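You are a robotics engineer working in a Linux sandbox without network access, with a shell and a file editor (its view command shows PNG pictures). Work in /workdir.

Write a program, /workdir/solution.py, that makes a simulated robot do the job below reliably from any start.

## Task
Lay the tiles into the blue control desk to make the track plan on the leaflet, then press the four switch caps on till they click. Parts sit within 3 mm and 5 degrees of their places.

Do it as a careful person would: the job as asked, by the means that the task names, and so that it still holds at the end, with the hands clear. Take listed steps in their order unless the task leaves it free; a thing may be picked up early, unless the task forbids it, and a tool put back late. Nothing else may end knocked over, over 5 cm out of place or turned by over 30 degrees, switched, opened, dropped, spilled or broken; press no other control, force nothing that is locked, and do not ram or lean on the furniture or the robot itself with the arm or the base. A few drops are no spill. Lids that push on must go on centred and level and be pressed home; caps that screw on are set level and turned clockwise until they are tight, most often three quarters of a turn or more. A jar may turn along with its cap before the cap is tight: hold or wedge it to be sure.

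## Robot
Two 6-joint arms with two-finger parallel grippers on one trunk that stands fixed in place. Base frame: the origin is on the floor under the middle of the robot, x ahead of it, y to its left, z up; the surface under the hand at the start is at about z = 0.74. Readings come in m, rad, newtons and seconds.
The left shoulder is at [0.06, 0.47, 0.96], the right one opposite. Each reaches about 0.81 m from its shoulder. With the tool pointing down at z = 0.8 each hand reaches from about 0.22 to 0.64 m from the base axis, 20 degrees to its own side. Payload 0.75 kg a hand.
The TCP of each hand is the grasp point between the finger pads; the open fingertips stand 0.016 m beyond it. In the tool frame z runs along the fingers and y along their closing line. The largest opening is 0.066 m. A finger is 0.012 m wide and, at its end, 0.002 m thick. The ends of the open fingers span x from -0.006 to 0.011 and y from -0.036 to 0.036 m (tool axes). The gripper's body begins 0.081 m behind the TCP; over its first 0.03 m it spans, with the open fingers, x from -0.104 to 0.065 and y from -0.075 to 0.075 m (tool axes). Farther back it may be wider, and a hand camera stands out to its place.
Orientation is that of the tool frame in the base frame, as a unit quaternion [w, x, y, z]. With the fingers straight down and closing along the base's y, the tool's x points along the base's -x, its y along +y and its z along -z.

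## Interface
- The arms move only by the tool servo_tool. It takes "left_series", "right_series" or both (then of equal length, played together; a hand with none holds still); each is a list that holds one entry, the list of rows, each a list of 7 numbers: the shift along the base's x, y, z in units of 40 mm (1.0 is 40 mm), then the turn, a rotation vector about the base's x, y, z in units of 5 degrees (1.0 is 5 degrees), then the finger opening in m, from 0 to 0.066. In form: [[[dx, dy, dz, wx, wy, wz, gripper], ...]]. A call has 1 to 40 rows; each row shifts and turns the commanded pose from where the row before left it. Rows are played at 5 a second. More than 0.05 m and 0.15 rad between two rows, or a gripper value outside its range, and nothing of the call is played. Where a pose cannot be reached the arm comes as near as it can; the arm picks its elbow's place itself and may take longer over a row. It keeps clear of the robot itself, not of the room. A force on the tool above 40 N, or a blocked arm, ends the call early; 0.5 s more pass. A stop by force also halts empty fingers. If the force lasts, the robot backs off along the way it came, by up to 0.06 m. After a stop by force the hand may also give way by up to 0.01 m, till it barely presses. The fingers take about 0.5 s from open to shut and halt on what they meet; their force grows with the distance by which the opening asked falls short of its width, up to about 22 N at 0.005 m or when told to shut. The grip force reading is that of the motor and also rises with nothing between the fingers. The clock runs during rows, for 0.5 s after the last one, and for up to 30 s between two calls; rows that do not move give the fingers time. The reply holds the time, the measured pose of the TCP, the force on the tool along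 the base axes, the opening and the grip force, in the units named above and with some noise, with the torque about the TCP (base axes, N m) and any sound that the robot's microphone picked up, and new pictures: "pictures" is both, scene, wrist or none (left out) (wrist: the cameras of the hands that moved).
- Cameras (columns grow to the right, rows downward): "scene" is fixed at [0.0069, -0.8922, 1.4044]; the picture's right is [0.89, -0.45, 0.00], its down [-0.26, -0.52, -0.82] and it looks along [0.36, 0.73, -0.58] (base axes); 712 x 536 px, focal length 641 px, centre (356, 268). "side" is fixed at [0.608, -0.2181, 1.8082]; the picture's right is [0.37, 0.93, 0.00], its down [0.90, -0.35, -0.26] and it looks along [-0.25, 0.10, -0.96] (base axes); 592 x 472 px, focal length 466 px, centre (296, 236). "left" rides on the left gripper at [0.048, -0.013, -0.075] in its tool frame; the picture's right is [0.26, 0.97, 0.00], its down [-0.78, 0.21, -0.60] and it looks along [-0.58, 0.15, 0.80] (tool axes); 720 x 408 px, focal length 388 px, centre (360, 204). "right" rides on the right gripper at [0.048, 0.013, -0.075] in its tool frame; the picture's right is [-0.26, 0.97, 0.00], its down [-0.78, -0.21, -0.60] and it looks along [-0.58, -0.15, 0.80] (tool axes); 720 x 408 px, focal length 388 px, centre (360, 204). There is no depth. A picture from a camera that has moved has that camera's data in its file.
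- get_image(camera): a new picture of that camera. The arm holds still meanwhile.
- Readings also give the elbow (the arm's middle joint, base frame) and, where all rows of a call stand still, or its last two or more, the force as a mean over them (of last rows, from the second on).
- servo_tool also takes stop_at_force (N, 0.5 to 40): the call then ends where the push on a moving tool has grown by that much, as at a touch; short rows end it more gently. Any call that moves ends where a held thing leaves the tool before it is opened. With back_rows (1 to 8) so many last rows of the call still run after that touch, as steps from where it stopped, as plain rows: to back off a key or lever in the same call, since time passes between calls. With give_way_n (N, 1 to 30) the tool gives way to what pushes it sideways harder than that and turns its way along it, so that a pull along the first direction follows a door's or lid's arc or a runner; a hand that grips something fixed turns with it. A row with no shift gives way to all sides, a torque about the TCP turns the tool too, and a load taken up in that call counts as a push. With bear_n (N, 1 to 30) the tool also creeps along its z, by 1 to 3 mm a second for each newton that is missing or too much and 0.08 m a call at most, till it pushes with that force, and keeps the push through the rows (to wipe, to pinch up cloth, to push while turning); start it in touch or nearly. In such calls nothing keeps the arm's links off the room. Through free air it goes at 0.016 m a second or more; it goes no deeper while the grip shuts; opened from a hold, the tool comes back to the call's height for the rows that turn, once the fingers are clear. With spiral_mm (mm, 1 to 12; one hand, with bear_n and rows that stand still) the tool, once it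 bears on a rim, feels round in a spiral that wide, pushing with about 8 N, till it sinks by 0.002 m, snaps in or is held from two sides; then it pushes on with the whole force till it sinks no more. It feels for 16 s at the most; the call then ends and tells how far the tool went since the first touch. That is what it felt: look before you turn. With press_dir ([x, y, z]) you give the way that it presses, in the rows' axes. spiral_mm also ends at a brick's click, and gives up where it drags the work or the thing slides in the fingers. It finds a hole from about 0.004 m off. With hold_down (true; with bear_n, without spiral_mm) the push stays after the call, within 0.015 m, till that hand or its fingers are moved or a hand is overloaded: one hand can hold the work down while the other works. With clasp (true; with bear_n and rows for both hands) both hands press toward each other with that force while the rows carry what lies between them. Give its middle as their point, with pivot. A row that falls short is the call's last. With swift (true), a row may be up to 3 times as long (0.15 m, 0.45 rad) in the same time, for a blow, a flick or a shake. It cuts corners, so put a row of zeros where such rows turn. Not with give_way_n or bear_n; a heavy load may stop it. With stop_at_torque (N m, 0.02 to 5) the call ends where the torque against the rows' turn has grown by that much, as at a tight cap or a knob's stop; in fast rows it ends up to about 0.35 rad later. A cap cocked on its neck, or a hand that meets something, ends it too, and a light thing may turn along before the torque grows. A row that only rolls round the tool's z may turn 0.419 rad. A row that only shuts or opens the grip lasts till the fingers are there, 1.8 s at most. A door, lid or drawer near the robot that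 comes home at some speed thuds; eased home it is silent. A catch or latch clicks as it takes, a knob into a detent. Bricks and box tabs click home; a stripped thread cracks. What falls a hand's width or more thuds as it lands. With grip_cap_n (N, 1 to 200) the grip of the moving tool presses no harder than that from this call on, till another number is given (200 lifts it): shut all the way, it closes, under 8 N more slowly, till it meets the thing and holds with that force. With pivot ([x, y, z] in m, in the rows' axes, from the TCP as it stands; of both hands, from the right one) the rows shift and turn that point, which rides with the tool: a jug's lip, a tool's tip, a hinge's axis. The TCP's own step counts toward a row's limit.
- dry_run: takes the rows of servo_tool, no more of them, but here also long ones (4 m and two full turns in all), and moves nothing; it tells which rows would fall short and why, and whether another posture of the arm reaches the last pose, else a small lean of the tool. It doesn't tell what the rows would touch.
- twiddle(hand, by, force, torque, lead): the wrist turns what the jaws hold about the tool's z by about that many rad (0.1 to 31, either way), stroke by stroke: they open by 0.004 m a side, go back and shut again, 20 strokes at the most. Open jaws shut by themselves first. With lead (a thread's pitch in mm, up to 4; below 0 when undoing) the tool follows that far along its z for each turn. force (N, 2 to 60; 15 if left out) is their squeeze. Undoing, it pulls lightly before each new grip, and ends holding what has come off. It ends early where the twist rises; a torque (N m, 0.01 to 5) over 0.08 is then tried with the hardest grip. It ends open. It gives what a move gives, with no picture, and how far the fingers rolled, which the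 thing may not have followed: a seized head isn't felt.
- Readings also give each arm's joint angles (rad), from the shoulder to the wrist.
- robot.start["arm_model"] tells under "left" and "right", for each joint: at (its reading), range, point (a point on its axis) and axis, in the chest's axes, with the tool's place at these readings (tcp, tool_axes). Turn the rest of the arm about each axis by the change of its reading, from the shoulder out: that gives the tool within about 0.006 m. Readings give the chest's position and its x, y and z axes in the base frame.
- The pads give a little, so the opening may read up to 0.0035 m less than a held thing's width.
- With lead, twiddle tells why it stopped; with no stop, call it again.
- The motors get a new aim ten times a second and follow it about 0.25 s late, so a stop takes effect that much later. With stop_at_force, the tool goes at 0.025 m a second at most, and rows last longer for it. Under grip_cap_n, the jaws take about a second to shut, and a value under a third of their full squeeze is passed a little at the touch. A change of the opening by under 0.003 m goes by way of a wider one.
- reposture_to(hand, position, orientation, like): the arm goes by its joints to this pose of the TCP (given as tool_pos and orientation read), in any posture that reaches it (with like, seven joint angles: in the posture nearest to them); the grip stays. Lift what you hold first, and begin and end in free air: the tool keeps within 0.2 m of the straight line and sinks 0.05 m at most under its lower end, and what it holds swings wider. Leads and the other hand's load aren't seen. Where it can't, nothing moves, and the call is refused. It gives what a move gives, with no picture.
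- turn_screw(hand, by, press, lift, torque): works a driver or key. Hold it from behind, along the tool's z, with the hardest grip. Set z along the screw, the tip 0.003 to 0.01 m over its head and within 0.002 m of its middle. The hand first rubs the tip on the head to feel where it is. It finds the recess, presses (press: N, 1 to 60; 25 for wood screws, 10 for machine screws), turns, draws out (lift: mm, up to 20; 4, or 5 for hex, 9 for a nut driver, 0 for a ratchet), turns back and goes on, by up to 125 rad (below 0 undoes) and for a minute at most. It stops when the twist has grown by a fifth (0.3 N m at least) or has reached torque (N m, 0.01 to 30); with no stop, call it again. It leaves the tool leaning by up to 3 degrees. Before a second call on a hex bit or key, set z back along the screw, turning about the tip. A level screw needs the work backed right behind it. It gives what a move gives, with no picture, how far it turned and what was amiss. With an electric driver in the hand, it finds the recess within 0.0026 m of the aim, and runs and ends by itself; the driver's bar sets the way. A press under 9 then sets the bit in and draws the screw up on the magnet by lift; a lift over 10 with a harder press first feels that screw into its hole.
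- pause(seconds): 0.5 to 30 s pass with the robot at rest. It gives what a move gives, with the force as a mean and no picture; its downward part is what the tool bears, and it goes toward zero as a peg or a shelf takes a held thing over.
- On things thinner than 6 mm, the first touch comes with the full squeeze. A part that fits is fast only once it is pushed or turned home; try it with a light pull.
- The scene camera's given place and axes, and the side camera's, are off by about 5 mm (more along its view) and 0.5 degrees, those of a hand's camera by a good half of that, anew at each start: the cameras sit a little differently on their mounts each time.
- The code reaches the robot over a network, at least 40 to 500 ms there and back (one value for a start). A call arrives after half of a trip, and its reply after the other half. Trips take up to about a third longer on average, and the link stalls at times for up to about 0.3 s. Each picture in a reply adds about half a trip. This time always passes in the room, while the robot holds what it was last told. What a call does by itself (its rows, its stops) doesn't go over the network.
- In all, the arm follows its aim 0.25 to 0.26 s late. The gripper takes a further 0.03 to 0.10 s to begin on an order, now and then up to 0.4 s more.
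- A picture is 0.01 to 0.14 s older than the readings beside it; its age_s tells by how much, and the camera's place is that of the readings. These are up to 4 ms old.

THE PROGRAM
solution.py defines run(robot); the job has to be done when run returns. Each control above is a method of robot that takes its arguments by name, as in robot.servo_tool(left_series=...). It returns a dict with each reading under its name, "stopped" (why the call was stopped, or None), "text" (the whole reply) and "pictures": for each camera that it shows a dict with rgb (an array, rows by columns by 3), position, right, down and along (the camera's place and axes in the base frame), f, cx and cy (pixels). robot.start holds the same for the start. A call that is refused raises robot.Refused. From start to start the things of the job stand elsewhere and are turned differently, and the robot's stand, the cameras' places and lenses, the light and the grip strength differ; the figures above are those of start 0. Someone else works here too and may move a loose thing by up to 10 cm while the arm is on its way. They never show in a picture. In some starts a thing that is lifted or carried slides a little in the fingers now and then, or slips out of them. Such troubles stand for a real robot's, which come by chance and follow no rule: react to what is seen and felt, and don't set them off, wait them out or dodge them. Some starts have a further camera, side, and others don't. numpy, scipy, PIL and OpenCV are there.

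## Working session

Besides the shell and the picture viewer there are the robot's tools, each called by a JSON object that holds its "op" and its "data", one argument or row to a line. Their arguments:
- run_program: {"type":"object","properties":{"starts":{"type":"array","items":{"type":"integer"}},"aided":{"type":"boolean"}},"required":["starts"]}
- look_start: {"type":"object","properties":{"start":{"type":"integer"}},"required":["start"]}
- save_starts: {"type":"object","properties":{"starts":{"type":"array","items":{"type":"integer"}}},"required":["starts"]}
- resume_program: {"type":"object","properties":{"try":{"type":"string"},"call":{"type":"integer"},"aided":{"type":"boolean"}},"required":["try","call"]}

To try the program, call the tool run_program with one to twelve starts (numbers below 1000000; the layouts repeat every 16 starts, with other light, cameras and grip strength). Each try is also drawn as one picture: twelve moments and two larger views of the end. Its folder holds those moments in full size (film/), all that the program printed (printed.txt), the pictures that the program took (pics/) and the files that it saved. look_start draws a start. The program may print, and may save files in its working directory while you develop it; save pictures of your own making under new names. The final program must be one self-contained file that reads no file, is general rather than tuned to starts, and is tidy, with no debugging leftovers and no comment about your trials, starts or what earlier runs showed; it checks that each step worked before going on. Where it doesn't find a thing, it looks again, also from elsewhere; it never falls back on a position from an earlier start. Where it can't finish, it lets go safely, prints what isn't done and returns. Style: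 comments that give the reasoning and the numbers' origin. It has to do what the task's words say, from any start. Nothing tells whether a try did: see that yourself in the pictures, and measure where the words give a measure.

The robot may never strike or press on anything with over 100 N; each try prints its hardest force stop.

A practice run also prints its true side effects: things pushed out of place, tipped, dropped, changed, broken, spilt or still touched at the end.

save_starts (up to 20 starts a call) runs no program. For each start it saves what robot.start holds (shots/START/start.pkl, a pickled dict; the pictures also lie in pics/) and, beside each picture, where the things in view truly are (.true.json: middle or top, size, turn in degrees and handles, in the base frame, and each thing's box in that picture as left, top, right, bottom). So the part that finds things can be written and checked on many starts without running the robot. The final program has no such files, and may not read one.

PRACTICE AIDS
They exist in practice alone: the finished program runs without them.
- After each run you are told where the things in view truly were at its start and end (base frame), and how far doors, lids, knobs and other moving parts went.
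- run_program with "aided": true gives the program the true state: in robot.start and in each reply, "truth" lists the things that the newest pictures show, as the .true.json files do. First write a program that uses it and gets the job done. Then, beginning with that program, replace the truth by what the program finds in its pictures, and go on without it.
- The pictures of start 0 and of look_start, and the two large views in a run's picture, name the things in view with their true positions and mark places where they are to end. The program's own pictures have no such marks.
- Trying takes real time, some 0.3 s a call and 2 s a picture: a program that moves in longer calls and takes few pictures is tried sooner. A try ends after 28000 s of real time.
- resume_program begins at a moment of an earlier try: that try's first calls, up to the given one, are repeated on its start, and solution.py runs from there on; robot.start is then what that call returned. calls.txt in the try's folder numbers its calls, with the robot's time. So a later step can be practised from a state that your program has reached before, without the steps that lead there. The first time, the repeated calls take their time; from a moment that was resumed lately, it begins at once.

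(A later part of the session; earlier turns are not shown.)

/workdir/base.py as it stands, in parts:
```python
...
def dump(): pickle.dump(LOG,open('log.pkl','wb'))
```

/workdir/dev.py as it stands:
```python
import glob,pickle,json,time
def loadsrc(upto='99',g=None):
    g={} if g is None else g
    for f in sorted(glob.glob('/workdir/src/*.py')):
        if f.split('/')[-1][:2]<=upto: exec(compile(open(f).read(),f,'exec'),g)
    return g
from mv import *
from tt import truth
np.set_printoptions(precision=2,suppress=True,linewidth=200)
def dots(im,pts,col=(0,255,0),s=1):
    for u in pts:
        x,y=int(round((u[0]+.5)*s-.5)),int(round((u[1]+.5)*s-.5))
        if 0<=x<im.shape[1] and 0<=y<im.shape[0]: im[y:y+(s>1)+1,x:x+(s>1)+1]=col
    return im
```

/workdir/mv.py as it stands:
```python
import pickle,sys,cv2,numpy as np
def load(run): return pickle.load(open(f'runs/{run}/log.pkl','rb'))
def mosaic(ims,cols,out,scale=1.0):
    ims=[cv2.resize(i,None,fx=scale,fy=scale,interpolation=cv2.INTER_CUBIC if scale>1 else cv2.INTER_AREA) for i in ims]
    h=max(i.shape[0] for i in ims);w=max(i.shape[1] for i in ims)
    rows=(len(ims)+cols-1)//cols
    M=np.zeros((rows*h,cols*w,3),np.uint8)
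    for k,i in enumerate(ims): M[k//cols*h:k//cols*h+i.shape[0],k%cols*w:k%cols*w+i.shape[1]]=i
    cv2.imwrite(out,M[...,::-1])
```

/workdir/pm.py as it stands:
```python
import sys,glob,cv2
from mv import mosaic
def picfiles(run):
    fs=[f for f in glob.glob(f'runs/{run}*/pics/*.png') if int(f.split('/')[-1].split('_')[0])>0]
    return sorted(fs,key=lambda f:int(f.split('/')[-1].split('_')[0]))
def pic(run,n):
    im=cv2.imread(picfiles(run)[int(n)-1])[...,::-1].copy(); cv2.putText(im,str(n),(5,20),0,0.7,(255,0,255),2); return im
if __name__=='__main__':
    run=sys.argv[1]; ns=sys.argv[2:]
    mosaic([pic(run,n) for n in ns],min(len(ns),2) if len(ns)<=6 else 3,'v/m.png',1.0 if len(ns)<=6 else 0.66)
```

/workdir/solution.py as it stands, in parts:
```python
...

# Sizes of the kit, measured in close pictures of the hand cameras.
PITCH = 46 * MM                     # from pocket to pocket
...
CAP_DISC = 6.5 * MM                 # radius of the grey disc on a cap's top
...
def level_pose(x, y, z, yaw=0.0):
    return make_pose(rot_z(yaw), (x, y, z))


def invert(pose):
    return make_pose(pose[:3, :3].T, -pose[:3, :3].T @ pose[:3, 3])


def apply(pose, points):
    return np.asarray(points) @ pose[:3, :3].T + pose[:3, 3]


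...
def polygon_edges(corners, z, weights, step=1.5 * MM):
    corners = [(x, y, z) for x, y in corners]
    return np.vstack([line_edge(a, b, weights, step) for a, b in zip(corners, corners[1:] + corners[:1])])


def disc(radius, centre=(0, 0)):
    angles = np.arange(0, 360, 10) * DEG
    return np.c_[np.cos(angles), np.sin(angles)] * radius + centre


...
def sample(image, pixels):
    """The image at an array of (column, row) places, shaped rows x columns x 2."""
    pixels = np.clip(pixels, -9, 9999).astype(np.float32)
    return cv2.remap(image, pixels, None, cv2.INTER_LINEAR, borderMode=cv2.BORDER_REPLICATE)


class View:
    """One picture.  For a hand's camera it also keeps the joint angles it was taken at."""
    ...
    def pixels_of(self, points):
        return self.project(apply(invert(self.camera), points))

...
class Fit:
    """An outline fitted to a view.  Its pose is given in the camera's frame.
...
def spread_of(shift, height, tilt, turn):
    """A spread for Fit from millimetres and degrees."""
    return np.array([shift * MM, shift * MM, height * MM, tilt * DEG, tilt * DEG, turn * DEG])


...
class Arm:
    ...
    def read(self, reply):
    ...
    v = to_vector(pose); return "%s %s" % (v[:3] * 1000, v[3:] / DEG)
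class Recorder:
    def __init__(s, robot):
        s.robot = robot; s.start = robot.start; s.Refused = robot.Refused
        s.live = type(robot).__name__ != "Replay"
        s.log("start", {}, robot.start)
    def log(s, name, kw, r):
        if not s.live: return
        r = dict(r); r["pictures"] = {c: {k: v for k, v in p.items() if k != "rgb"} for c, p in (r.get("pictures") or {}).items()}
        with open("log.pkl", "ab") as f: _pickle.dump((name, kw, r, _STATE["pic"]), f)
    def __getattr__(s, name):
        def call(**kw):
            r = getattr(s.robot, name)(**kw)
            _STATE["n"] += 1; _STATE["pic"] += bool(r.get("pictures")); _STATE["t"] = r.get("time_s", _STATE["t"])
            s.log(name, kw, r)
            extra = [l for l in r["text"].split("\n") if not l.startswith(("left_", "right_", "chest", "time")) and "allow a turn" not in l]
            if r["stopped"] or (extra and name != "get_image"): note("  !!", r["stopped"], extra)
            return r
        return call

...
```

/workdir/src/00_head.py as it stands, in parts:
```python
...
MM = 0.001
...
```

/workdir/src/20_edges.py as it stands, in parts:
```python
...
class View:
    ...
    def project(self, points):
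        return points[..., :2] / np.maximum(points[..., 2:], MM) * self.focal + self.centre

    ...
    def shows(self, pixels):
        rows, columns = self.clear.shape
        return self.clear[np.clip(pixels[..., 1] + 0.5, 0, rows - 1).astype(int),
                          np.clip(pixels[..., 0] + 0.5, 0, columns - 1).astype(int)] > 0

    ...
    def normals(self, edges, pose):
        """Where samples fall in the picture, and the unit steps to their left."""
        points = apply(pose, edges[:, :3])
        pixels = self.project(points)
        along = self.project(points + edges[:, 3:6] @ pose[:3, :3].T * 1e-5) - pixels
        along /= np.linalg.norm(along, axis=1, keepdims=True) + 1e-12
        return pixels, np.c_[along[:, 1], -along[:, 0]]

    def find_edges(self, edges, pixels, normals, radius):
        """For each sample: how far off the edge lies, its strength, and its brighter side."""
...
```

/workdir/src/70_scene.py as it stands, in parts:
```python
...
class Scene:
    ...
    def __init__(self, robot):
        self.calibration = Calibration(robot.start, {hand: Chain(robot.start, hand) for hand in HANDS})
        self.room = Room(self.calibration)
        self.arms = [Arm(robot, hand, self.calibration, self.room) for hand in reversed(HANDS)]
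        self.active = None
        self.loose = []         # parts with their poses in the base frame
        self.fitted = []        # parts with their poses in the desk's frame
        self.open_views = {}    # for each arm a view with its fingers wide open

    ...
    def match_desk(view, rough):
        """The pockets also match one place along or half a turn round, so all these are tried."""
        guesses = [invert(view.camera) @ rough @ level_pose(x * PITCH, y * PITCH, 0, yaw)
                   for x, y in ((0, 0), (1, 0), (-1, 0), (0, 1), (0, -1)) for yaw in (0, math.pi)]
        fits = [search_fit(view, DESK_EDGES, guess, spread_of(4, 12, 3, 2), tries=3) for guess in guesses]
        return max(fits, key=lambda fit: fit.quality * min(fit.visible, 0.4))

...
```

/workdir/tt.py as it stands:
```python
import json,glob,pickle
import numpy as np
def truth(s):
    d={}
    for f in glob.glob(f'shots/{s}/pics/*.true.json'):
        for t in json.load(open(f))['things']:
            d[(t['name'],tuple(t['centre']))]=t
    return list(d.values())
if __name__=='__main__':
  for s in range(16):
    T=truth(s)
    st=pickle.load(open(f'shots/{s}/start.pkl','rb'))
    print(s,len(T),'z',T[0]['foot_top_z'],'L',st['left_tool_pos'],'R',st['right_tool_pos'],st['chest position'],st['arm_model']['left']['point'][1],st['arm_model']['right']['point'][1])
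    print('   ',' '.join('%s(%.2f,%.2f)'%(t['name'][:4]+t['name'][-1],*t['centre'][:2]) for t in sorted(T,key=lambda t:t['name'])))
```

```bash
cd /workdir && for s in 4 6; do grep "PUSH\|!!" runs/010_start$s/dbg.txt | cut -c1-110; done; python3 jl.py 010_start1 right 220 230;python3 jl.py 010_start2 right 240 252; grep -B1 -A1 "^223 " runs/010_start1/calls.txt; grep -n SPIRAL -B3 runs/010_start[24]/dbg.txt | cut -c1-200; python3 pm.py 010_start6 31 33; cp v/m.png v/m1.png; python3 pm.py 010_start1 31 26; python3 -c "
import cv2,numpy as np;cv2.imwrite('v/m.png',np.vstack([cv2.imread('v/m1.png'),cv2.imread('v/m.png')]))"; grep -A12 "p31" runs/010_start6/dbg.txt | cut -c1-200 | head -30
```

```text
c160 p25 336s PUSH [-0.5  0.7  4.3] [1.0, 3.2, 3.8] [  6.8 -54.8   5.4 -24.   22.1  21.8]
c161 p25 337s PUSH [-0.3  0.9  1.5] [-8.5, -10.4, 1.5] [  9.9 -56.6  -6.2 -23.3  25.6  21.2]
c162 p25 338s PUSH [-0.   1.1  0.6] [-11.2, -12.4, 5.4] [  7.1 -55.   -3.3 -20.1  17.5  17.1]
c163 p25 340s   !! None ['heard: snap']
c163 p25 340s PUSH [-0.2  0.9 -0.8] [3.5, 5.5, 9.2] [  4.8 -57.6  10.  -22.   12.4  19.2]
c164 p25 341s PUSH [-0.2  1.2 -0.9] [-2.0, -0.9, 14.0] [  6.9 -50.1  13.3 -23.1   3.8  21.6]
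c165 p25 342s PUSH [-0.1  1.4 -1.3] [-14.1, -16.9, 14.9] [  8.5 -45.9  -0.9 -20.7   6.1  19.6]
c166 p25 344s PUSH [-0.   1.5 -1.4] [-15.3, -18.4, 18.2] [  6.7 -39.9  -3.3 -20.7   2.4  18.1]
c167 p25 345s PUSH [ 0.1  1.6 -1.6] [-4.2, -5.9, 20.7] [  4.4 -45.4  20.6 -21.4 -16.1  17.3]
c168 p25 346s PUSH [ 0.   1.8 -3.5] [-6.6, -8.2, 23.4] [  6.7 -38.   16.8 -21.  -13.3  16.9]
c169 p25 348s PUSH [-0.4  2.  -6.6] [-16.3, -19.4, 21.7] [  7.4 -36.7  -2.1 -21.1  -1.9  16.8]
c170 p25 349s PUSH [-0.5  2.  -7.5] [-14.7, -18.9, 22.8] [  5.9 -32.7  -3.3 -22.9  -7.3  16.5]
c171 p25 350s PUSH [ 0.   2.1 -8.9] [-7.3, -8.4, 23.7] [  3.7 -38.2  15.9 -22.2 -16.8  14.8]
c172 p25 351s PUSH [ -0.5   2.7 -13.4] [-7.5, -7.3, 23.5] [  5.9 -37.2  14.1 -23.5 -11.9  17.7]
c173 p25 353s PUSH [ -0.7   2.6 -16.3] [-17.6, -21.4, 22.2] [  6.5 -34.9  -6.1 -21.3   0.2  17.1]
c230 p30 468s   !! None ['the left tool went since the first touch: [0.0037, 0.0007, -0.0142]']
c110 p28 233s PUSH [ 0.9 -0.1  5. ] [6.3, 6.4, 1.4] [ -3.8 -23.2  49.8  19.4 -64.2 -10.1]
c111 p28 234s PUSH [1.1 0.3 4. ] [3.2, 2.6, 5.8] [ -3.1 -17.7  52.1  16.4 -67.9  -7.6]
c112 p28 235s PUSH [1.2 0.6 3.1] [-15.1, -17.1, 5.0] [ -3.1 -13.1  36.4  18.2 -62.6 -10.9]
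c113 p28 236s PUSH [1.3 0.7 2.9] [-16.1, -17.5, 7.6] [ -3.5  -8.1  33.9  18.3 -65.2 -11.2]
c114 p28 237s PUSH [1.4 0.8 2.6] [-14.9, -17.2, 11.1] [ -3.5  -3.4  31.7  18.2 -67.6 -11.1]
c115 p28 238s PUSH [1.5 0.9 2.1] [4.1, 4.6, 13.7] [ -3.5  -8.2  44.2  16.7 -69.8 -10.5]
c116 p28 239s PUSH [1.9 1.1 1.6] [-2.0, -1.4, 15.8] [ -3.5  -4.   52.4  17.6 -80.4 -10.4]
c117 p28 240s PUSH [2.5 1.6 0.2] [0.6, 0.1, 17.9] [ -3.    2.3  49.5  17.3 -76.5  -9.5]
c118 p28 241s PUSH [ 3.2  2.1 -0.3] [-17.9, -20.9, 16.2] [ -2.1   3.2  40.   17.6 -75.3 -11.1]
c119 p28 242s   !! None ['heard: snap']
c119 p28 242s PUSH [ 3.3  2.1 -0.6] [-14.0, -14.9, 18.2] [ -3.1   7.5  38.7  19.7 -79.4 -12.8]
c120 p28 243s PUSH [ 4.8  2.7 -3.4] [-12.1, -13.5, 16.6] [ -2.1   6.5  38.4  19.8 -73.4  -9.6]
c121 p28 244s PUSH [ 5.6  3.2 -5.3] [2.7, 1.5, 15.8] [ -2.2  -2.   53.9  19.6 -73.2  -9.7]
c122 p28 245s PUSH [ 6.2  3.7 -6.8] [-0.7, -0.7, 16.9] [  0.6   3.7  54.7  18.6 -72.5  -6.5]
c123 p28 246s PUSH [ 7.   4.3 -8.4] [3.0, 1.9, 18.0] [ -1.6   9.   52.   19.  -67.7  -8.6]
220    2 da [  5.3  10.6 -21.9  11.8] dq [ -0.7  11.5 -10.8   6.3] lag [  2.1 -61.1 -10.4  27.4  28.4 -35.5] tau [ -0.3  -1.3   1.1] z 805.1
221    5 da [ -5.7 -30.0 -28.1  50.0] dq [ -1.0  -4.9 -26.1  48.3] lag [ -2.6 -86.2 -12.4  21.5  30.1 -32.6] tau [ -0.0   2.6   1.3] z 811.3
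222    2 da [ -3.5  -1.5  23.0 -20.5] dq [ -3.2  -2.7   9.5 -13.6] lag [ -3.0 -85.0   1.2  17.3  23.2 -28.7] tau [  0.3   2.7  -1.0] z 810.6
223 B  5 da [  0.0   0.0   0.0   0.0] dq [  6.5  12.2  84.3 -99.0] lag [ -9.5 -97.1 -83.1 180.8 170.7 -175.9] tau [  0.5  -1.2  -0.2] z 793.2
224    1 da [  0.0   0.0   0.0   0.0] dq [  0.5  -0.1  -0.3   0.9] lag [-10.0 -97.0 -82.8 180.7 169.8 -178.1] tau [  0.3  -0.9   0.1] z 793.3
225    2 da [  0.0   0.0   0.0   0.0] dq [ -0.3  -0.8   1.7  -4.7] lag [ -9.7 -96.2 -84.5 180.3 174.5 -178.6] tau [ -0.1   0.1  -0.1] z 793.3
226 T  3 da [ -0.0 -60.0 -26.8  65.1] dq [ -1.8 -51.9  -6.3  49.5] lag [ -7.9 -104.4 -104.9 133.7 190.1 -128.2] tau [  0.2   2.3   1.2] z 811.8
227 T  3 da [  9.2 -46.3 -11.2  45.9] dq [  1.2 -55.0  -5.6  49.6] lag [  0.1 -95.6 -110.6 110.8 186.4 -107.2] tau [  0.2   2.3   1.0] z 834.9
228    1 da [  0.0   0.0   0.0   0.0] dq [  0.2  -1.1   1.2  -2.5] lag [ -0.1 -94.6 -111.8 113.3 188.9 -109.9] tau [ -0.1   2.2   1.0] z 835.2
229 T 40 da [ 24.7  99.0 -99.0  99.0] dq [ 15.6  99.0 -99.0  99.0] lag [  9.0 -20.9 -147.5 -52.2 134.6  95.4] tau [ -0.2  -2.2   0.6] z 864.3
230 T  5 da [  2.1  99.0 -16.5 -77.6] dq [  0.9  99.0 -35.8 -81.6] lag [ 10.2 -27.1 -128.2 -64.3 138.6 106.0] tau [ -0.0  -2.0  -1.0] z 818.0
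240    1 da [  0.0   0.0   0.0   0.0] dq [  0.2  -0.3  -1.8   0.1] lag [ -6.0 -87.3 -96.0  36.5 132.6 -82.4] tau [  0.1   2.8   1.4] z 836.8
241 T 10 da [-99.0  99.0 -99.0 -90.4] dq [-99.0  99.0 -99.0 -99.0] lag [  1.3 -39.1 -121.0   1.7 152.2 -24.6] tau [ -0.2  -1.9   0.4] z 804.7
242    1 da [  0.0   0.0   0.0   0.0] dq [  0.6   2.2  -1.4   0.3] lag [  0.7 -41.3 -119.6   3.9 151.8 -26.2] tau [ -0.1  -2.1   0.4] z 803.8
243 T  3 da [ 20.2  19.5  51.5 -80.4] dq [ 23.2  32.0  14.3 -71.1] lag [ -2.3 -53.8 -82.5   4.5 142.5 -29.5] tau [  0.1  -1.4  -1.0] z 783.5
244    3 da [-12.8 -20.1  20.3  -1.1] dq [ -9.7  -0.2  24.9  -5.7] lag [ -5.3 -73.8 -87.1   9.8 147.0 -35.9] tau [ -0.1   2.0  -0.7] z 775.6
245    5 da [  5.7  16.4  26.6 -42.6] dq [ -0.3   1.4  14.1 -35.2] lag [  0.7 -58.7 -74.6   3.7 139.7 -25.9] tau [ -0.3  -1.2  -1.0] z 772.0
246    2 da [  0.3  -0.1  16.1 -15.9] dq [  0.7   4.5   5.4  -8.3] lag [  0.3 -63.4 -63.9   2.5 132.0 -27.2] tau [ -0.1  -1.8  -1.1] z 767.9
247    2 da [ -5.5   6.1  12.1 -18.6] dq [  0.0  11.5   4.2 -15.7] lag [ -5.2 -68.8 -55.9   4.2 129.1 -31.3] tau [ -0.0  -1.9  -1.3] z 760.4
248    2 da [  0.0   0.0   0.0   0.0] dq [ -0.3  -0.1   3.0  -3.3] lag [ -4.9 -68.7 -58.9   7.7 132.4 -31.1] tau [  0.3  -2.7  -0.9] z 759.7
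249    1 da [  0.0   0.0   0.0   0.0] dq [  0.6   0.8  -1.8   2.2] lag [ -5.5 -69.5 -57.1   9.9 130.2 -32.9] tau [  0.6  -2.7  -1.2] z 759.7
250 T 18 da [ 99.0 -99.0  99.0  99.0] dq [ 99.0 -99.0  99.0  99.0] lag [ -9.1 -84.7 -81.9  16.8 124.6 -44.6] tau [  0.1   2.3  -0.1] z 849.0
251 T  4 da [-13.6  73.7  27.8 -99.0] dq [-12.0  61.0  -0.3 -86.6] lag [-10.7 -72.0 -53.9  18.1 107.9 -41.8] tau [  0.0  -1.5  -0.9] z 817.0
252    1 da [  0.0   0.0   0.0   0.0] dq [  0.0   1.1   0.4  -1.6] lag [-10.7 -73.1 -54.3  18.2 109.4 -42.0] tau [ -0.2  -1.6  -0.6] z 816.3
222 396.9 s servo_tool
223 415.5 s servo_tool
224 416.5 s servo_tool
runs/010_start2/dbg.txt-275-c233 p34 386s   nudge [0.  0.  6.8] shift [ 1.4  5.1 14.9] left [-0.7  1.1  0.6] slack [ 2.5 -3.4 -7.   2.   2.5 -2. ]
runs/010_start2/dbg.txt-276-c234 p34 387s   nudge [ 1.8  0.9 -1.4] shift [ 1.8 -4.1 -6.1] left [ 0.6 -1.4 -1. ] slack [-2.5 -0.9  7.  -1.9 -2.5 -0.9]
runs/010_start2/dbg.txt-277-c235 p34 399s   !! stopped in row 5 (right hand): it sank and bears again, or is held from two sides; the commanded pose is now the measured one ['the right tool went since
runs/010_start2/dbg.txt:278:c235 p34 399s SPIRAL [ 0.2  1.2 -2.4] [2.3, 3.0, 4.2]
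--
runs/010_start4/dbg.txt-269-c228 p30 448s   nudge [0.  0.  6.9] shift [ 1.4 -3.4 13.9] left [ 0.9 -1.3  3. ] slack [-2.5 -1.2 -7.  -2.   2.5  2. ]
runs/010_start4/dbg.txt-270-c229 p30 449s   nudge [ 1.6 -0.8  1. ] shift [ 4.   1.4 -5. ] left [-1.4 -0.3 -1.1] slack [ 2.5  8.9 -7.  -2.  -2.5  2. ]
runs/010_start4/dbg.txt-271-c230 p30 468s   !! None ['the left tool went since the first touch: [0.0037, 0.0007, -0.0142]']
runs/010_start4/dbg.txt:272:c230 p30 468s SPIRAL [10.1 -4.  -4.4] [-0.3, 2.2, 10.1]
c131 p31 256s   measure black cap 0.88 1.00 black cap [0.026, 0.183, 0.643] [ 1.3 -1.5 -0.4] [-0.2 -0.5 -0. ]
c133 p31 258s   nudge [ 2.7  1.  -8.1] shift [ 2.3  1.2 -7.6] left [-0.8  0.3 -0.6] slack [-2.5 13.  -7.  -0.2  2.5 -2. ]
c134 p31 259s   nudge [-0.8  0.3 -8.7] shift [-2.5  3.5 -7.6] left [-0.8  0.3 -7.4] slack [ 2.5 13.  -7.  -2.  -2.5  2. ]
c135 p31 260s   nudge [-0.8  0.3 -7.4] shift [ -4.3  -2.1 -11.8] left [ -1.9  -1.1 -10.3] slack [ 2.5 13.   7.  -2.  -2.5  2. ]
c136 p31 262s plan black cap left turn 12 0 tilt 40 total 6.36 direct inf
c136 p31 262s plan black cap right turn 14 0 tilt 35 total 3.45 direct 3.45
c136 p31 262s travel right [588.2 -54.  799.1] room 20
c138 p32 264s   measure black cap 0.88 1.00 black cap [0.026, 0.183, 0.643] [ 1.  -1.6  0.2] [-0.3 -0.6 -0. ]
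c140 p32 267s   nudge [ 0.8  1.7 -7.4] shift [-1.6  4.4 -6.9] left [ 1.  -3.3 -0.8] slack [ 2.5 13.  -7.  -2.  -2.5  2. ]
c141 p32 268s   nudge [ 1.  -3.3 -8.2] shift [ -0.2  -8.3 -12.6] left [ 1.2 -3.8 -8.6] slack [-2.5 13.   7.  -2.  -2.5  2. ]
c142 p32 270s   nudge [ 1.2 -3.8 -8.6] shift [ 1.  -3.5 -7.3] left [ 1.2 -4.2 -9.7] slack [-2.5 13.   7.  -1.8 -2.5 -1.2]
c143 p32 271s plan green cap right turn 17 0 tilt 35 total 2.74 direct 2.74
c143 p32 271s travel right [439.3  66.5 798.9] room 20
c146 p33 284s   measure green cap 0.11 1.00 None [0.026, 0.183, 0.643] [-5.  -3.5  2.7] [-0.3  0.4 -0. ]
c146 p33 284s notice [] 14
c146 p33 284s real 283 s, cpu 14 s
```

View /workdir/v/m.png

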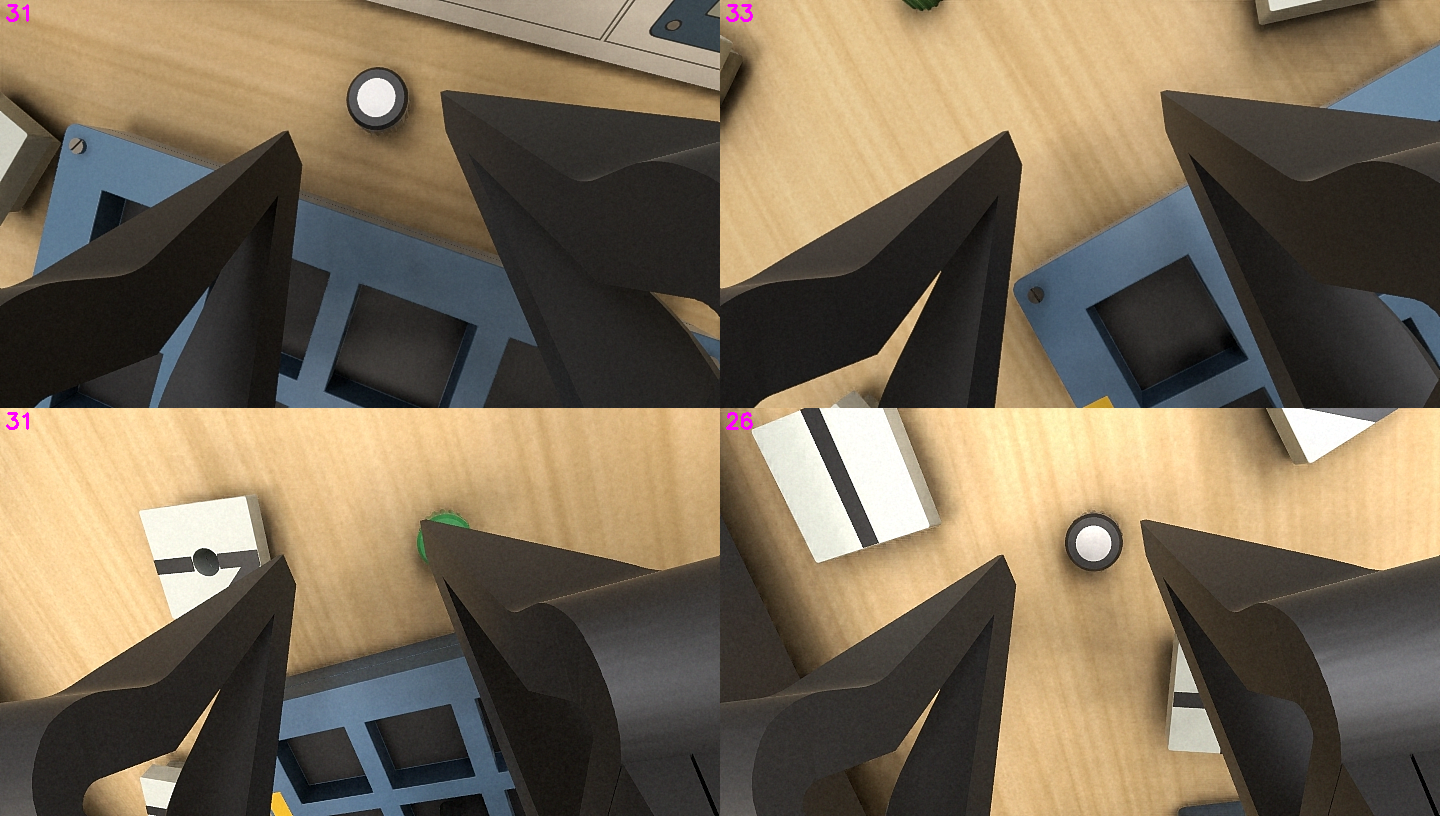

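```bash
cd /workdir && cat > rp.py <<'E'
"""replay(run) -> (globals of that run's solution, list of views with .tool,.p,.c; job)"""
from dev import *
import os
from pm import picfiles
def calls(run):
    f=open(glob.glob(f'/workdir/runs/{run}/log.pkl')[0],'rb');o=[]
    while True:
        try:o.append(pickle.load(f))
        except EOFError:return o
class End(BaseException): pass
class Replay:
    class Refused(Exception): pass
    def __init__(s,run,upto):
        s.C=calls(run);s.i=0;s.files=picfiles(run+'/');s.upto=upto
        s.start=s.C[0][2]
        for c,p in s.start['pictures'].items(): p['rgb']=cv2.imread(f'/workdir/runs/{run}/pics/000_{c}.png')[...,::-1].copy()
    def __getattr__(s,name):
        def call(**kw):
            s.i+=1
            if s.i>=min(len(s.C),s.upto+1): raise End()
            n,k,r,p=s.C[s.i]; assert n==name and k.keys()==kw.keys(),(s.i,n,name,k.keys(),kw.keys())
            r=dict(r); r['pictures']={c:dict(pp,rgb=cv2.imread(s.files[p-1])[...,::-1].copy()) for c,pp in r['pictures'].items()}
            return r
        return call
def replay(run,upto=10**9,patch=None):
    g={}; exec(compile(open(f'/workdir/runs/{run}/solution.py').read(),'sol','exec'),g)
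    g['_STATE']['file']='/tmp/dbg_replay.txt'; open('/tmp/dbg_replay.txt','w')
    jobs=[]; J=g['Job'].__init__
    def init(s,*a): jobs.append(s); J(s,*a)
    g['Job'].__init__=init
    if patch: patch(g)
    try: g['main'](g['Recorder'](Replay(run,upto)))
    except End: pass
    return g,jobs[0]
E
sed -i "s#f'runs/{run}\*/pics/\*.png'#f'/workdir/runs/{run}/pics/*.png' if '_' in run else f'/workdir/runs/{run}*/pics/*.png'#" pm.py
cat > t16.py <<'E'
from rp import *
out=[]
for run in ['010_start1','010_start2','010_start4','010_start6']:
    def patch(g):
        M=g['Job'].measure
        def measure(s,view,kind,pose,spread):
            r=M(s,view,kind,pose,spread)
            if r is not None: out.append(dict(run=run,p=g['_STATE']['pic'],kind=kind,pose=r,camera=view.camera,opening=view.opening,hand=view.hand,f=view.focal,desk=s.scene.desk,clear=view.clear.copy()))
            return r
        g['Job'].measure=measure
    replay(run,patch=patch)
pickle.dump(out,open('v/caps.pkl','wb'));print(len(out))
E
python3 t16.py
cat > t17.py <<'E'
from rp import *
globals().update(loadsrc())
DISC=polygon_edges(disc(CAP_DISC),0,(1,0,0))
for d in pickle.load(open('v/caps.pkl','rb')):
    c=d['camera'];rgb=cv2.imread(picfiles(d['run'])[d['p']-1])[...,::-1].astype(np.float32)
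    o=[]
    for gam,bl in ((1,(0.7,0.01)),(1,(0,0.01)),(2.2,(0,0.01))):
        v=View(dict(rgb=255*(rgb/255)**gam*(4 if gam>1 else 1),f=d['f'],cx=360,cy=204,right=c[:3,0],down=c[:3,1],along=c[:3,2],position=c[:3,3]))
        Fit.__init__.__globals__['BLOOM']=bl
        P=level_pose(*d['pose'][:3,3]); f=Fit(v,DISC,invert(c)@P,spread_of(20,20,0.5,0.1),(4,2,2))
        o.append((c@f.pose)[2,3]*1000)
    px=v.pixels_of(apply(P,np.array([[[0,0,0],[0.008,0,0]]])));
    print(d['run'],d['p'],d['hand'],d['kind'],'%.0f'%(d['opening']*1000),'dist %.0f'%(1000*np.linalg.norm(c[:3,3]-P[:3,3])),'old %.1f'%(P[2,3]*1000),np.array(o),'desk %.1f'%(d['desk'][2,3]*1000),'q %.2f'%f.quality,sample(rgb,px)[0,:,0].round())
E
python3 t17.py
```

```text
52
010_start1 16 right black cap 37 dist 126 old 755.3 [747.5  749.46 749.7 ] desk 767.3 q 1.00 [164.  52.]
010_start1 17 right black cap 19 dist 96 old 756.1 [750.22 751.65 751.82] desk 767.3 q 1.00 [78. 14.]
010_start1 18 right black cap 19 dist 98 old 811.6 [808.06 809.29 809.42] desk 767.3 q 1.00 [163.  61.]
010_start1 19 right black cap 19 dist 91 old 792.3 [788.42 789.47 789.6 ] desk 767.3 q 1.00 [153.  54.]
010_start1 20 right black cap 66 dist 125 old 793.0 [786.09 787.95 788.05] desk 767.2 q 1.00 [223.  97.]
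010_start1 21 right black cap 37 dist 131 old 755.2 [747.51 749.7  750.03] desk 767.2 q 1.00 [174.  53.]
010_start1 22 right black cap 19 dist 96 old 755.6 [750.37 751.67 751.82] desk 767.2 q 1.00 [126.  33.]
010_start1 23 right black cap 19 dist 98 old 812.3 [809.08 810.36 810.48] desk 767.2 q 1.00 [113.  22.]
010_start1 24 right black cap 19 dist 100 old 777.7 [780.94 782.01 782.17] desk 767.1 q 0.58 [181.  64.]
010_start1 26 right black cap 37 dist 137 old 756.7 [748.29 750.52 750.66] desk 767.1 q 1.00 [235.  89.]
010_start1 27 right black cap 19 dist 94 old 756.4 [752.29 753.35 753.44] desk 767.1 q 1.00 [228.  83.]
010_start1 28 right black cap 19 dist 95 old 811.1 [807.24 808.47 808.59] desk 767.1 q 1.00 [171.  74.]
010_start1 29 right black cap 19 dist 95 old 789.8 [787.3  788.48 788.45] desk 767.1 q 1.00 [248.  96.]
010_start1 30 right black cap 66 dist 135 old 791.1 [784.03 786.15 786.44] desk 767.1 q 1.00 [201.  75.]
010_start2 22 right black cap 37 dist 143 old 752.0 [743.39 746.57 745.17] desk 765.8 q 1.00 [138.  44.]
010_start2 23 right black cap 19 dist 98 old 751.9 [747.03 748.58 747.87] desk 765.8 q 1.00 [90. 21.]
010_start2 24 right black cap 19 dist 100 old 810.0 [807.18 808.73 807.99] desk 765.8 q 1.00 [82. 18.]
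010_start2 25 right black cap 19 dist 103 old 775.4 [777.65 779.11 778.51] desk 765.9 q 1.00 [123.  35.]
010_start2 27 right black cap 37 dist 132 old 753.4 [745.96 748.55 747.42] desk 766.0 q 1.00 [146.  44.]
010_start2 28 right black cap 19 dist 98 old 752.7 [749.   750.49 749.84] desk 766.0 q 1.00 [69. 20.]
010_start2 29 right black cap 19 dist 101 old 809.6 [808.31 809.79 809.12] desk 766.0 q 1.00 [75. 18.]
010_start2 30 right black cap 19 dist 100 old 777.3 [779.03 780.37 779.78] desk 766.0 q 1.00 [165.  52.]
010_start2 32 right black cap 37 dist 135 old 756.4 [749.07 751.75 750.62] desk 766.1 q 1.00 [162.  55.]
010_start2 33 right black cap 19 dist 98 old 757.2 [752.52 753.9  753.31] desk 766.1 q 1.00 [161.  61.]
010_start2 34 right black cap 19 dist 100 old 811.9 [808.39 809.97 809.24] desk 766.1 q 1.00 [108.  45.]
010_start2 35 right black cap 19 dist 100 old 789.6 [786.23 787.77 787.08] desk 766.2 q 1.00 [115.  48.]
010_start2 36 right black cap 66 dist 141 old 789.9 [783.44 786.32 785.16] desk 766.3 q 1.00 [146.  52.]
010_start2 37 right green cap 37 dist 140 old 753.2 [746.   748.15 746.36] desk 766.3 q 1.00 [134.  42.]
010_start2 38 right green cap 19 dist 97 old 752.3 [748.91 750.06 749.02] desk 766.3 q 1.00 [104.  33.]
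010_start2 39 right green cap 19 dist 101 old 808.7 [809.33 810.4  809.7 ] desk 766.3 q 1.00 [102.  30.]
010_start2 40 right green cap 19 dist 100 old 786.6 [786.67 787.77 786.97] desk 766.3 q 1.00 [91. 27.]
010_start2 41 right green cap 66 dist 129 old 787.4 [785.23 787.09 785.76] desk 766.4 q 1.00 [136.  41.]
010_start4 18 right black cap 37 dist 137 old 754.5 [747.38 750.3  748.77] desk 766.2 q 1.00 [177.  54.]
010_start4 19 right black cap 19 dist 93 old 753.7 [749.87 751.25 750.54] desk 766.2 q 1.00 [95. 23.]
010_start4 20 right black cap 19 dist 95 old 811.3 [809.27 810.6  809.86] desk 766.2 q 1.00 [98. 27.]
010_start4 23 right black cap 37 dist 136 old 753.9 [746.08 748.9  747.46] desk 766.2 q 1.00 [173.  53.]
010_start4 24 right black cap 19 dist 95 old 754.2 [749.96 751.34 750.62] desk 766.2 q 1.00 [77. 19.]
010_start4 25 right black cap 19 dist 97 old 809.6 [805.71 807.3  806.42] desk 766.2 q 1.00 [79. 11.]
010_start4 27 right black cap 66 dist 126 old 790.9 [785.17 787.53 786.37] desk 766.2 q 1.00 [157.  49.]
010_start4 28 left black cap 37 dist 117 old 755.1 [748.19 750.09 749.28] desk 766.2 q 1.00 [230.  86.]
010_start4 29 left black cap 19 dist 93 old 755.3 [749.84 751.19 750.57] desk 766.2 q 1.00 [226.  79.]
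010_start4 30 left black cap 19 dist 94 old 811.9 [808.03 809.34 808.77] desk 766.2 q 1.00 [238.  87.]
010_start4 33 left green cap 37 dist 126 old 755.1 [747.7  749.38 748.36] desk 766.3 q 1.00 [253.  92.]
010_start4 34 left green cap 19 dist 92 old 755.3 [750.33 751.4  750.75] desk 766.3 q 1.00 [205.  43.]
010_start4 35 left green cap 19 dist 93 old 812.2 [808.32 809.37 808.8 ] desk 766.3 q 1.00 [254. 102.]
010_start4 36 left green cap 19 dist 92 old 780.7 [776.67 777.59 777.12] desk 766.3 q 1.00 [255. 103.]
010_start6 26 right black cap 37 dist 110 old 757.4 [751.48 753.12 752.94] desk 767.4 q 1.00 [135.  30.]
010_start6 27 right black cap 19 dist 86 old 757.2 [753.32 754.44 754.27] desk 767.4 q 1.00 [57. 18.]
010_start6 28 right black cap 19 dist 86 old 811.5 [808.11 809.19 808.98] desk 767.4 q 1.00 [143.  48.]
010_start6 30 right black cap 66 dist 121 old 792.4 [786.04 787.9  787.62] desk 767.2 q 1.00 [154.  49.]
010_start6 31 right black cap 37 dist 130 old 756.0 [748.97 750.87 750.59] desk 767.2 q 1.00 [243.  86.]
010_start6 32 right black cap 37 dist 134 old 756.5 [748.52 750.69 750.56] desk 767.2 q 1.00 [238.  86.]
```

```bash
cd /workdir && cat > t18.py <<'E'
from rp import *
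out=[]
for run in ['010_start1','010_start2','010_start4','010_start6']:
    def patch(g):
        A=g['Calibration'].add; E=g['DESK_EDGES']; MM=.001
        grp=np.where(E[:,8]==-1,2,np.where(E[:,6]>0,1,0))
        def add(s,view,fit,of_desk):
            if of_desk:
                px,nr=view.normals(E,fit.pose); sh=view.shows(px)
                off,st,br=view.find_edges(E,px,nr,2)
                pts=g['apply'](fit.pose,E[:,:3]); side=np.cross([0,0,1],E[:,3:6])
                sc=((view.project(pts+side@fit.pose[:3,:3].T*MM)-px)*nr).sum(1)
                slope=np.c_[nr,-(nr*pts[:,:2]).sum(1)/pts[:,2]]*view.focal/pts[:,2:]@fit.pose[:3,:3]
                J=np.c_[slope*MM,np.cross(E[:,:3],slope)*.01,sc[:,None]*(grp[:,None]==np.arange(3))]
                ok=sh&(st>7)&(abs(off)<1.5)
                x=np.linalg.solve(J[ok].T@J[ok]+1e-3*np.eye(9),J[ok].T@off[ok])
                out.append((run,view.hand,np.median(np.linalg.norm(pts[ok],axis=1))*1000,x[6:],x[:3],(J[ok]@x-off[ok]).std()))
            A(s,view,fit,of_desk)
        g['Calibration'].add=add
    replay(run,patch=patch)
for o in sorted(out,key=lambda o:(o[0],o[1],o[2]))[::2]: print(o[0],o[1],'%.0f'%o[2],'inward shift outer/strip/pocket',o[3],'pose',o[4],'%.2f'%o[5])
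E
python3 t18.py
```

```text
010_start1 left 252 inward shift outer/strip/pocket [-0.1 -0.1  0.2] pose [ 0.  -0.  -0.1] 0.23
010_start1 left 367 inward shift outer/strip/pocket [-0.2 -0.4  0.5] pose [ 0.1  0.1 -0.2] 0.30
010_start1 left 375 inward shift outer/strip/pocket [ 0.  -0.2  0.5] pose [-0.3  0.   0.2] 0.24
010_start1 right 157 inward shift outer/strip/pocket [ 0.  -0.   0.1] pose [-0.  0.  0.] 0.14
010_start1 right 163 inward shift outer/strip/pocket [ 0.1 -0.1  0.1] pose [ 0.  -0.   0.1] 0.14
010_start1 right 180 inward shift outer/strip/pocket [-0.  -0.1  0.1] pose [ 0. -0. -0.] 0.21
010_start1 right 341 inward shift outer/strip/pocket [-0.3 -0.2  0.2] pose [-0.   0.  -0.3] 0.25
010_start1 right 364 inward shift outer/strip/pocket [-0.3 -0.1  0.2] pose [-0.  -0.  -0.2] 0.21
010_start1 right 374 inward shift outer/strip/pocket [-0.   0.   0.3] pose [ 0.2 -0.   0.1] 0.24
010_start2 left 350 inward shift outer/strip/pocket [-0.2 -0.1  0.3] pose [ 0.  -0.  -0.3] 0.25
010_start2 left 356 inward shift outer/strip/pocket [-0.2 -0.2  0.4] pose [ 0.  -0.  -0.2] 0.19
010_start2 right 161 inward shift outer/strip/pocket [-0.  -0.1  0.1] pose [ 0.  0. -0.] 0.16
010_start2 right 171 inward shift outer/strip/pocket [ 0.1 -0.1  0.1] pose [-0.  0.  0.] 0.18
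010_start2 right 172 inward shift outer/strip/pocket [-0.  -0.1  0.1] pose [ 0.  0. -0.] 0.21
010_start2 right 180 inward shift outer/strip/pocket [ 0.1 -0.1  0.2] pose [-0.  0.  0.] 0.24
010_start2 right 253 inward shift outer/strip/pocket [-0.1 -0.1  0.2] pose [ 0.  -0.  -0.1] 0.20
010_start2 right 372 inward shift outer/strip/pocket [-0.3 -0.1  0.2] pose [-0.  -0.  -0.3] 0.28
010_start2 right 383 inward shift outer/strip/pocket [-0.1 -0.2  0.3] pose [ 0.  -0.  -0.2] 0.23
010_start4 left 150 inward shift outer/strip/pocket [ 0.1 -0.1  0.1] pose [ 0. -0.  0.] 0.15
010_start4 left 348 inward shift outer/strip/pocket [ 0.  -0.3  0.3] pose [ 0.  -0.  -0.2] 0.14
010_start4 left 359 inward shift outer/strip/pocket [-0.3 -0.3  0.3] pose [ 0.1 -0.1 -0.2] 0.26
010_start4 right 163 inward shift outer/strip/pocket [ 0.  -0.1  0.2] pose [ 0. -0. -0.] 0.19
010_start4 right 176 inward shift outer/strip/pocket [ 0.1 -0.1  0.2] pose [0. 0. 0.] 0.23
010_start4 right 348 inward shift outer/strip/pocket [-0.4 -0.2  0.2] pose [-0.1 -0.  -0.4] 0.26
010_start4 right 355 inward shift outer/strip/pocket [-0.3 -0.4  0.4] pose [ 0.   0.1 -0.3] 0.29
010_start4 right 369 inward shift outer/strip/pocket [-0.4 -0.1  0.3] pose [-0.  -0.1 -0.2] 0.26
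010_start6 left 347 inward shift outer/strip/pocket [-0.3 -0.4  0.4] pose [ 0.   0.2 -0.3] 0.31
010_start6 left 363 inward shift outer/strip/pocket [-0.2 -0.2  0.3] pose [ 0.1 -0.  -0.2] 0.20
010_start6 left 368 inward shift outer/strip/pocket [-0.2  0.   0.4] pose [ 0.1 -0.  -0.1] 0.30
010_start6 right 168 inward shift outer/strip/pocket [-0.  -0.   0.1] pose [ 0. -0. -0.] 0.23
010_start6 right 245 inward shift outer/strip/pocket [-0.  -0.   0.1] pose [ 0.  0. -0.] 0.19
010_start6 right 354 inward shift outer/strip/pocket [-0.3 -0.2  0.3] pose [ 0.1 -0.  -0.1] 0.26
010_start6 right 405 inward shift outer/strip/pocket [-0.1 -0.3  0.3] pose [ 0.  -0.1 -0.1] 0.22
```

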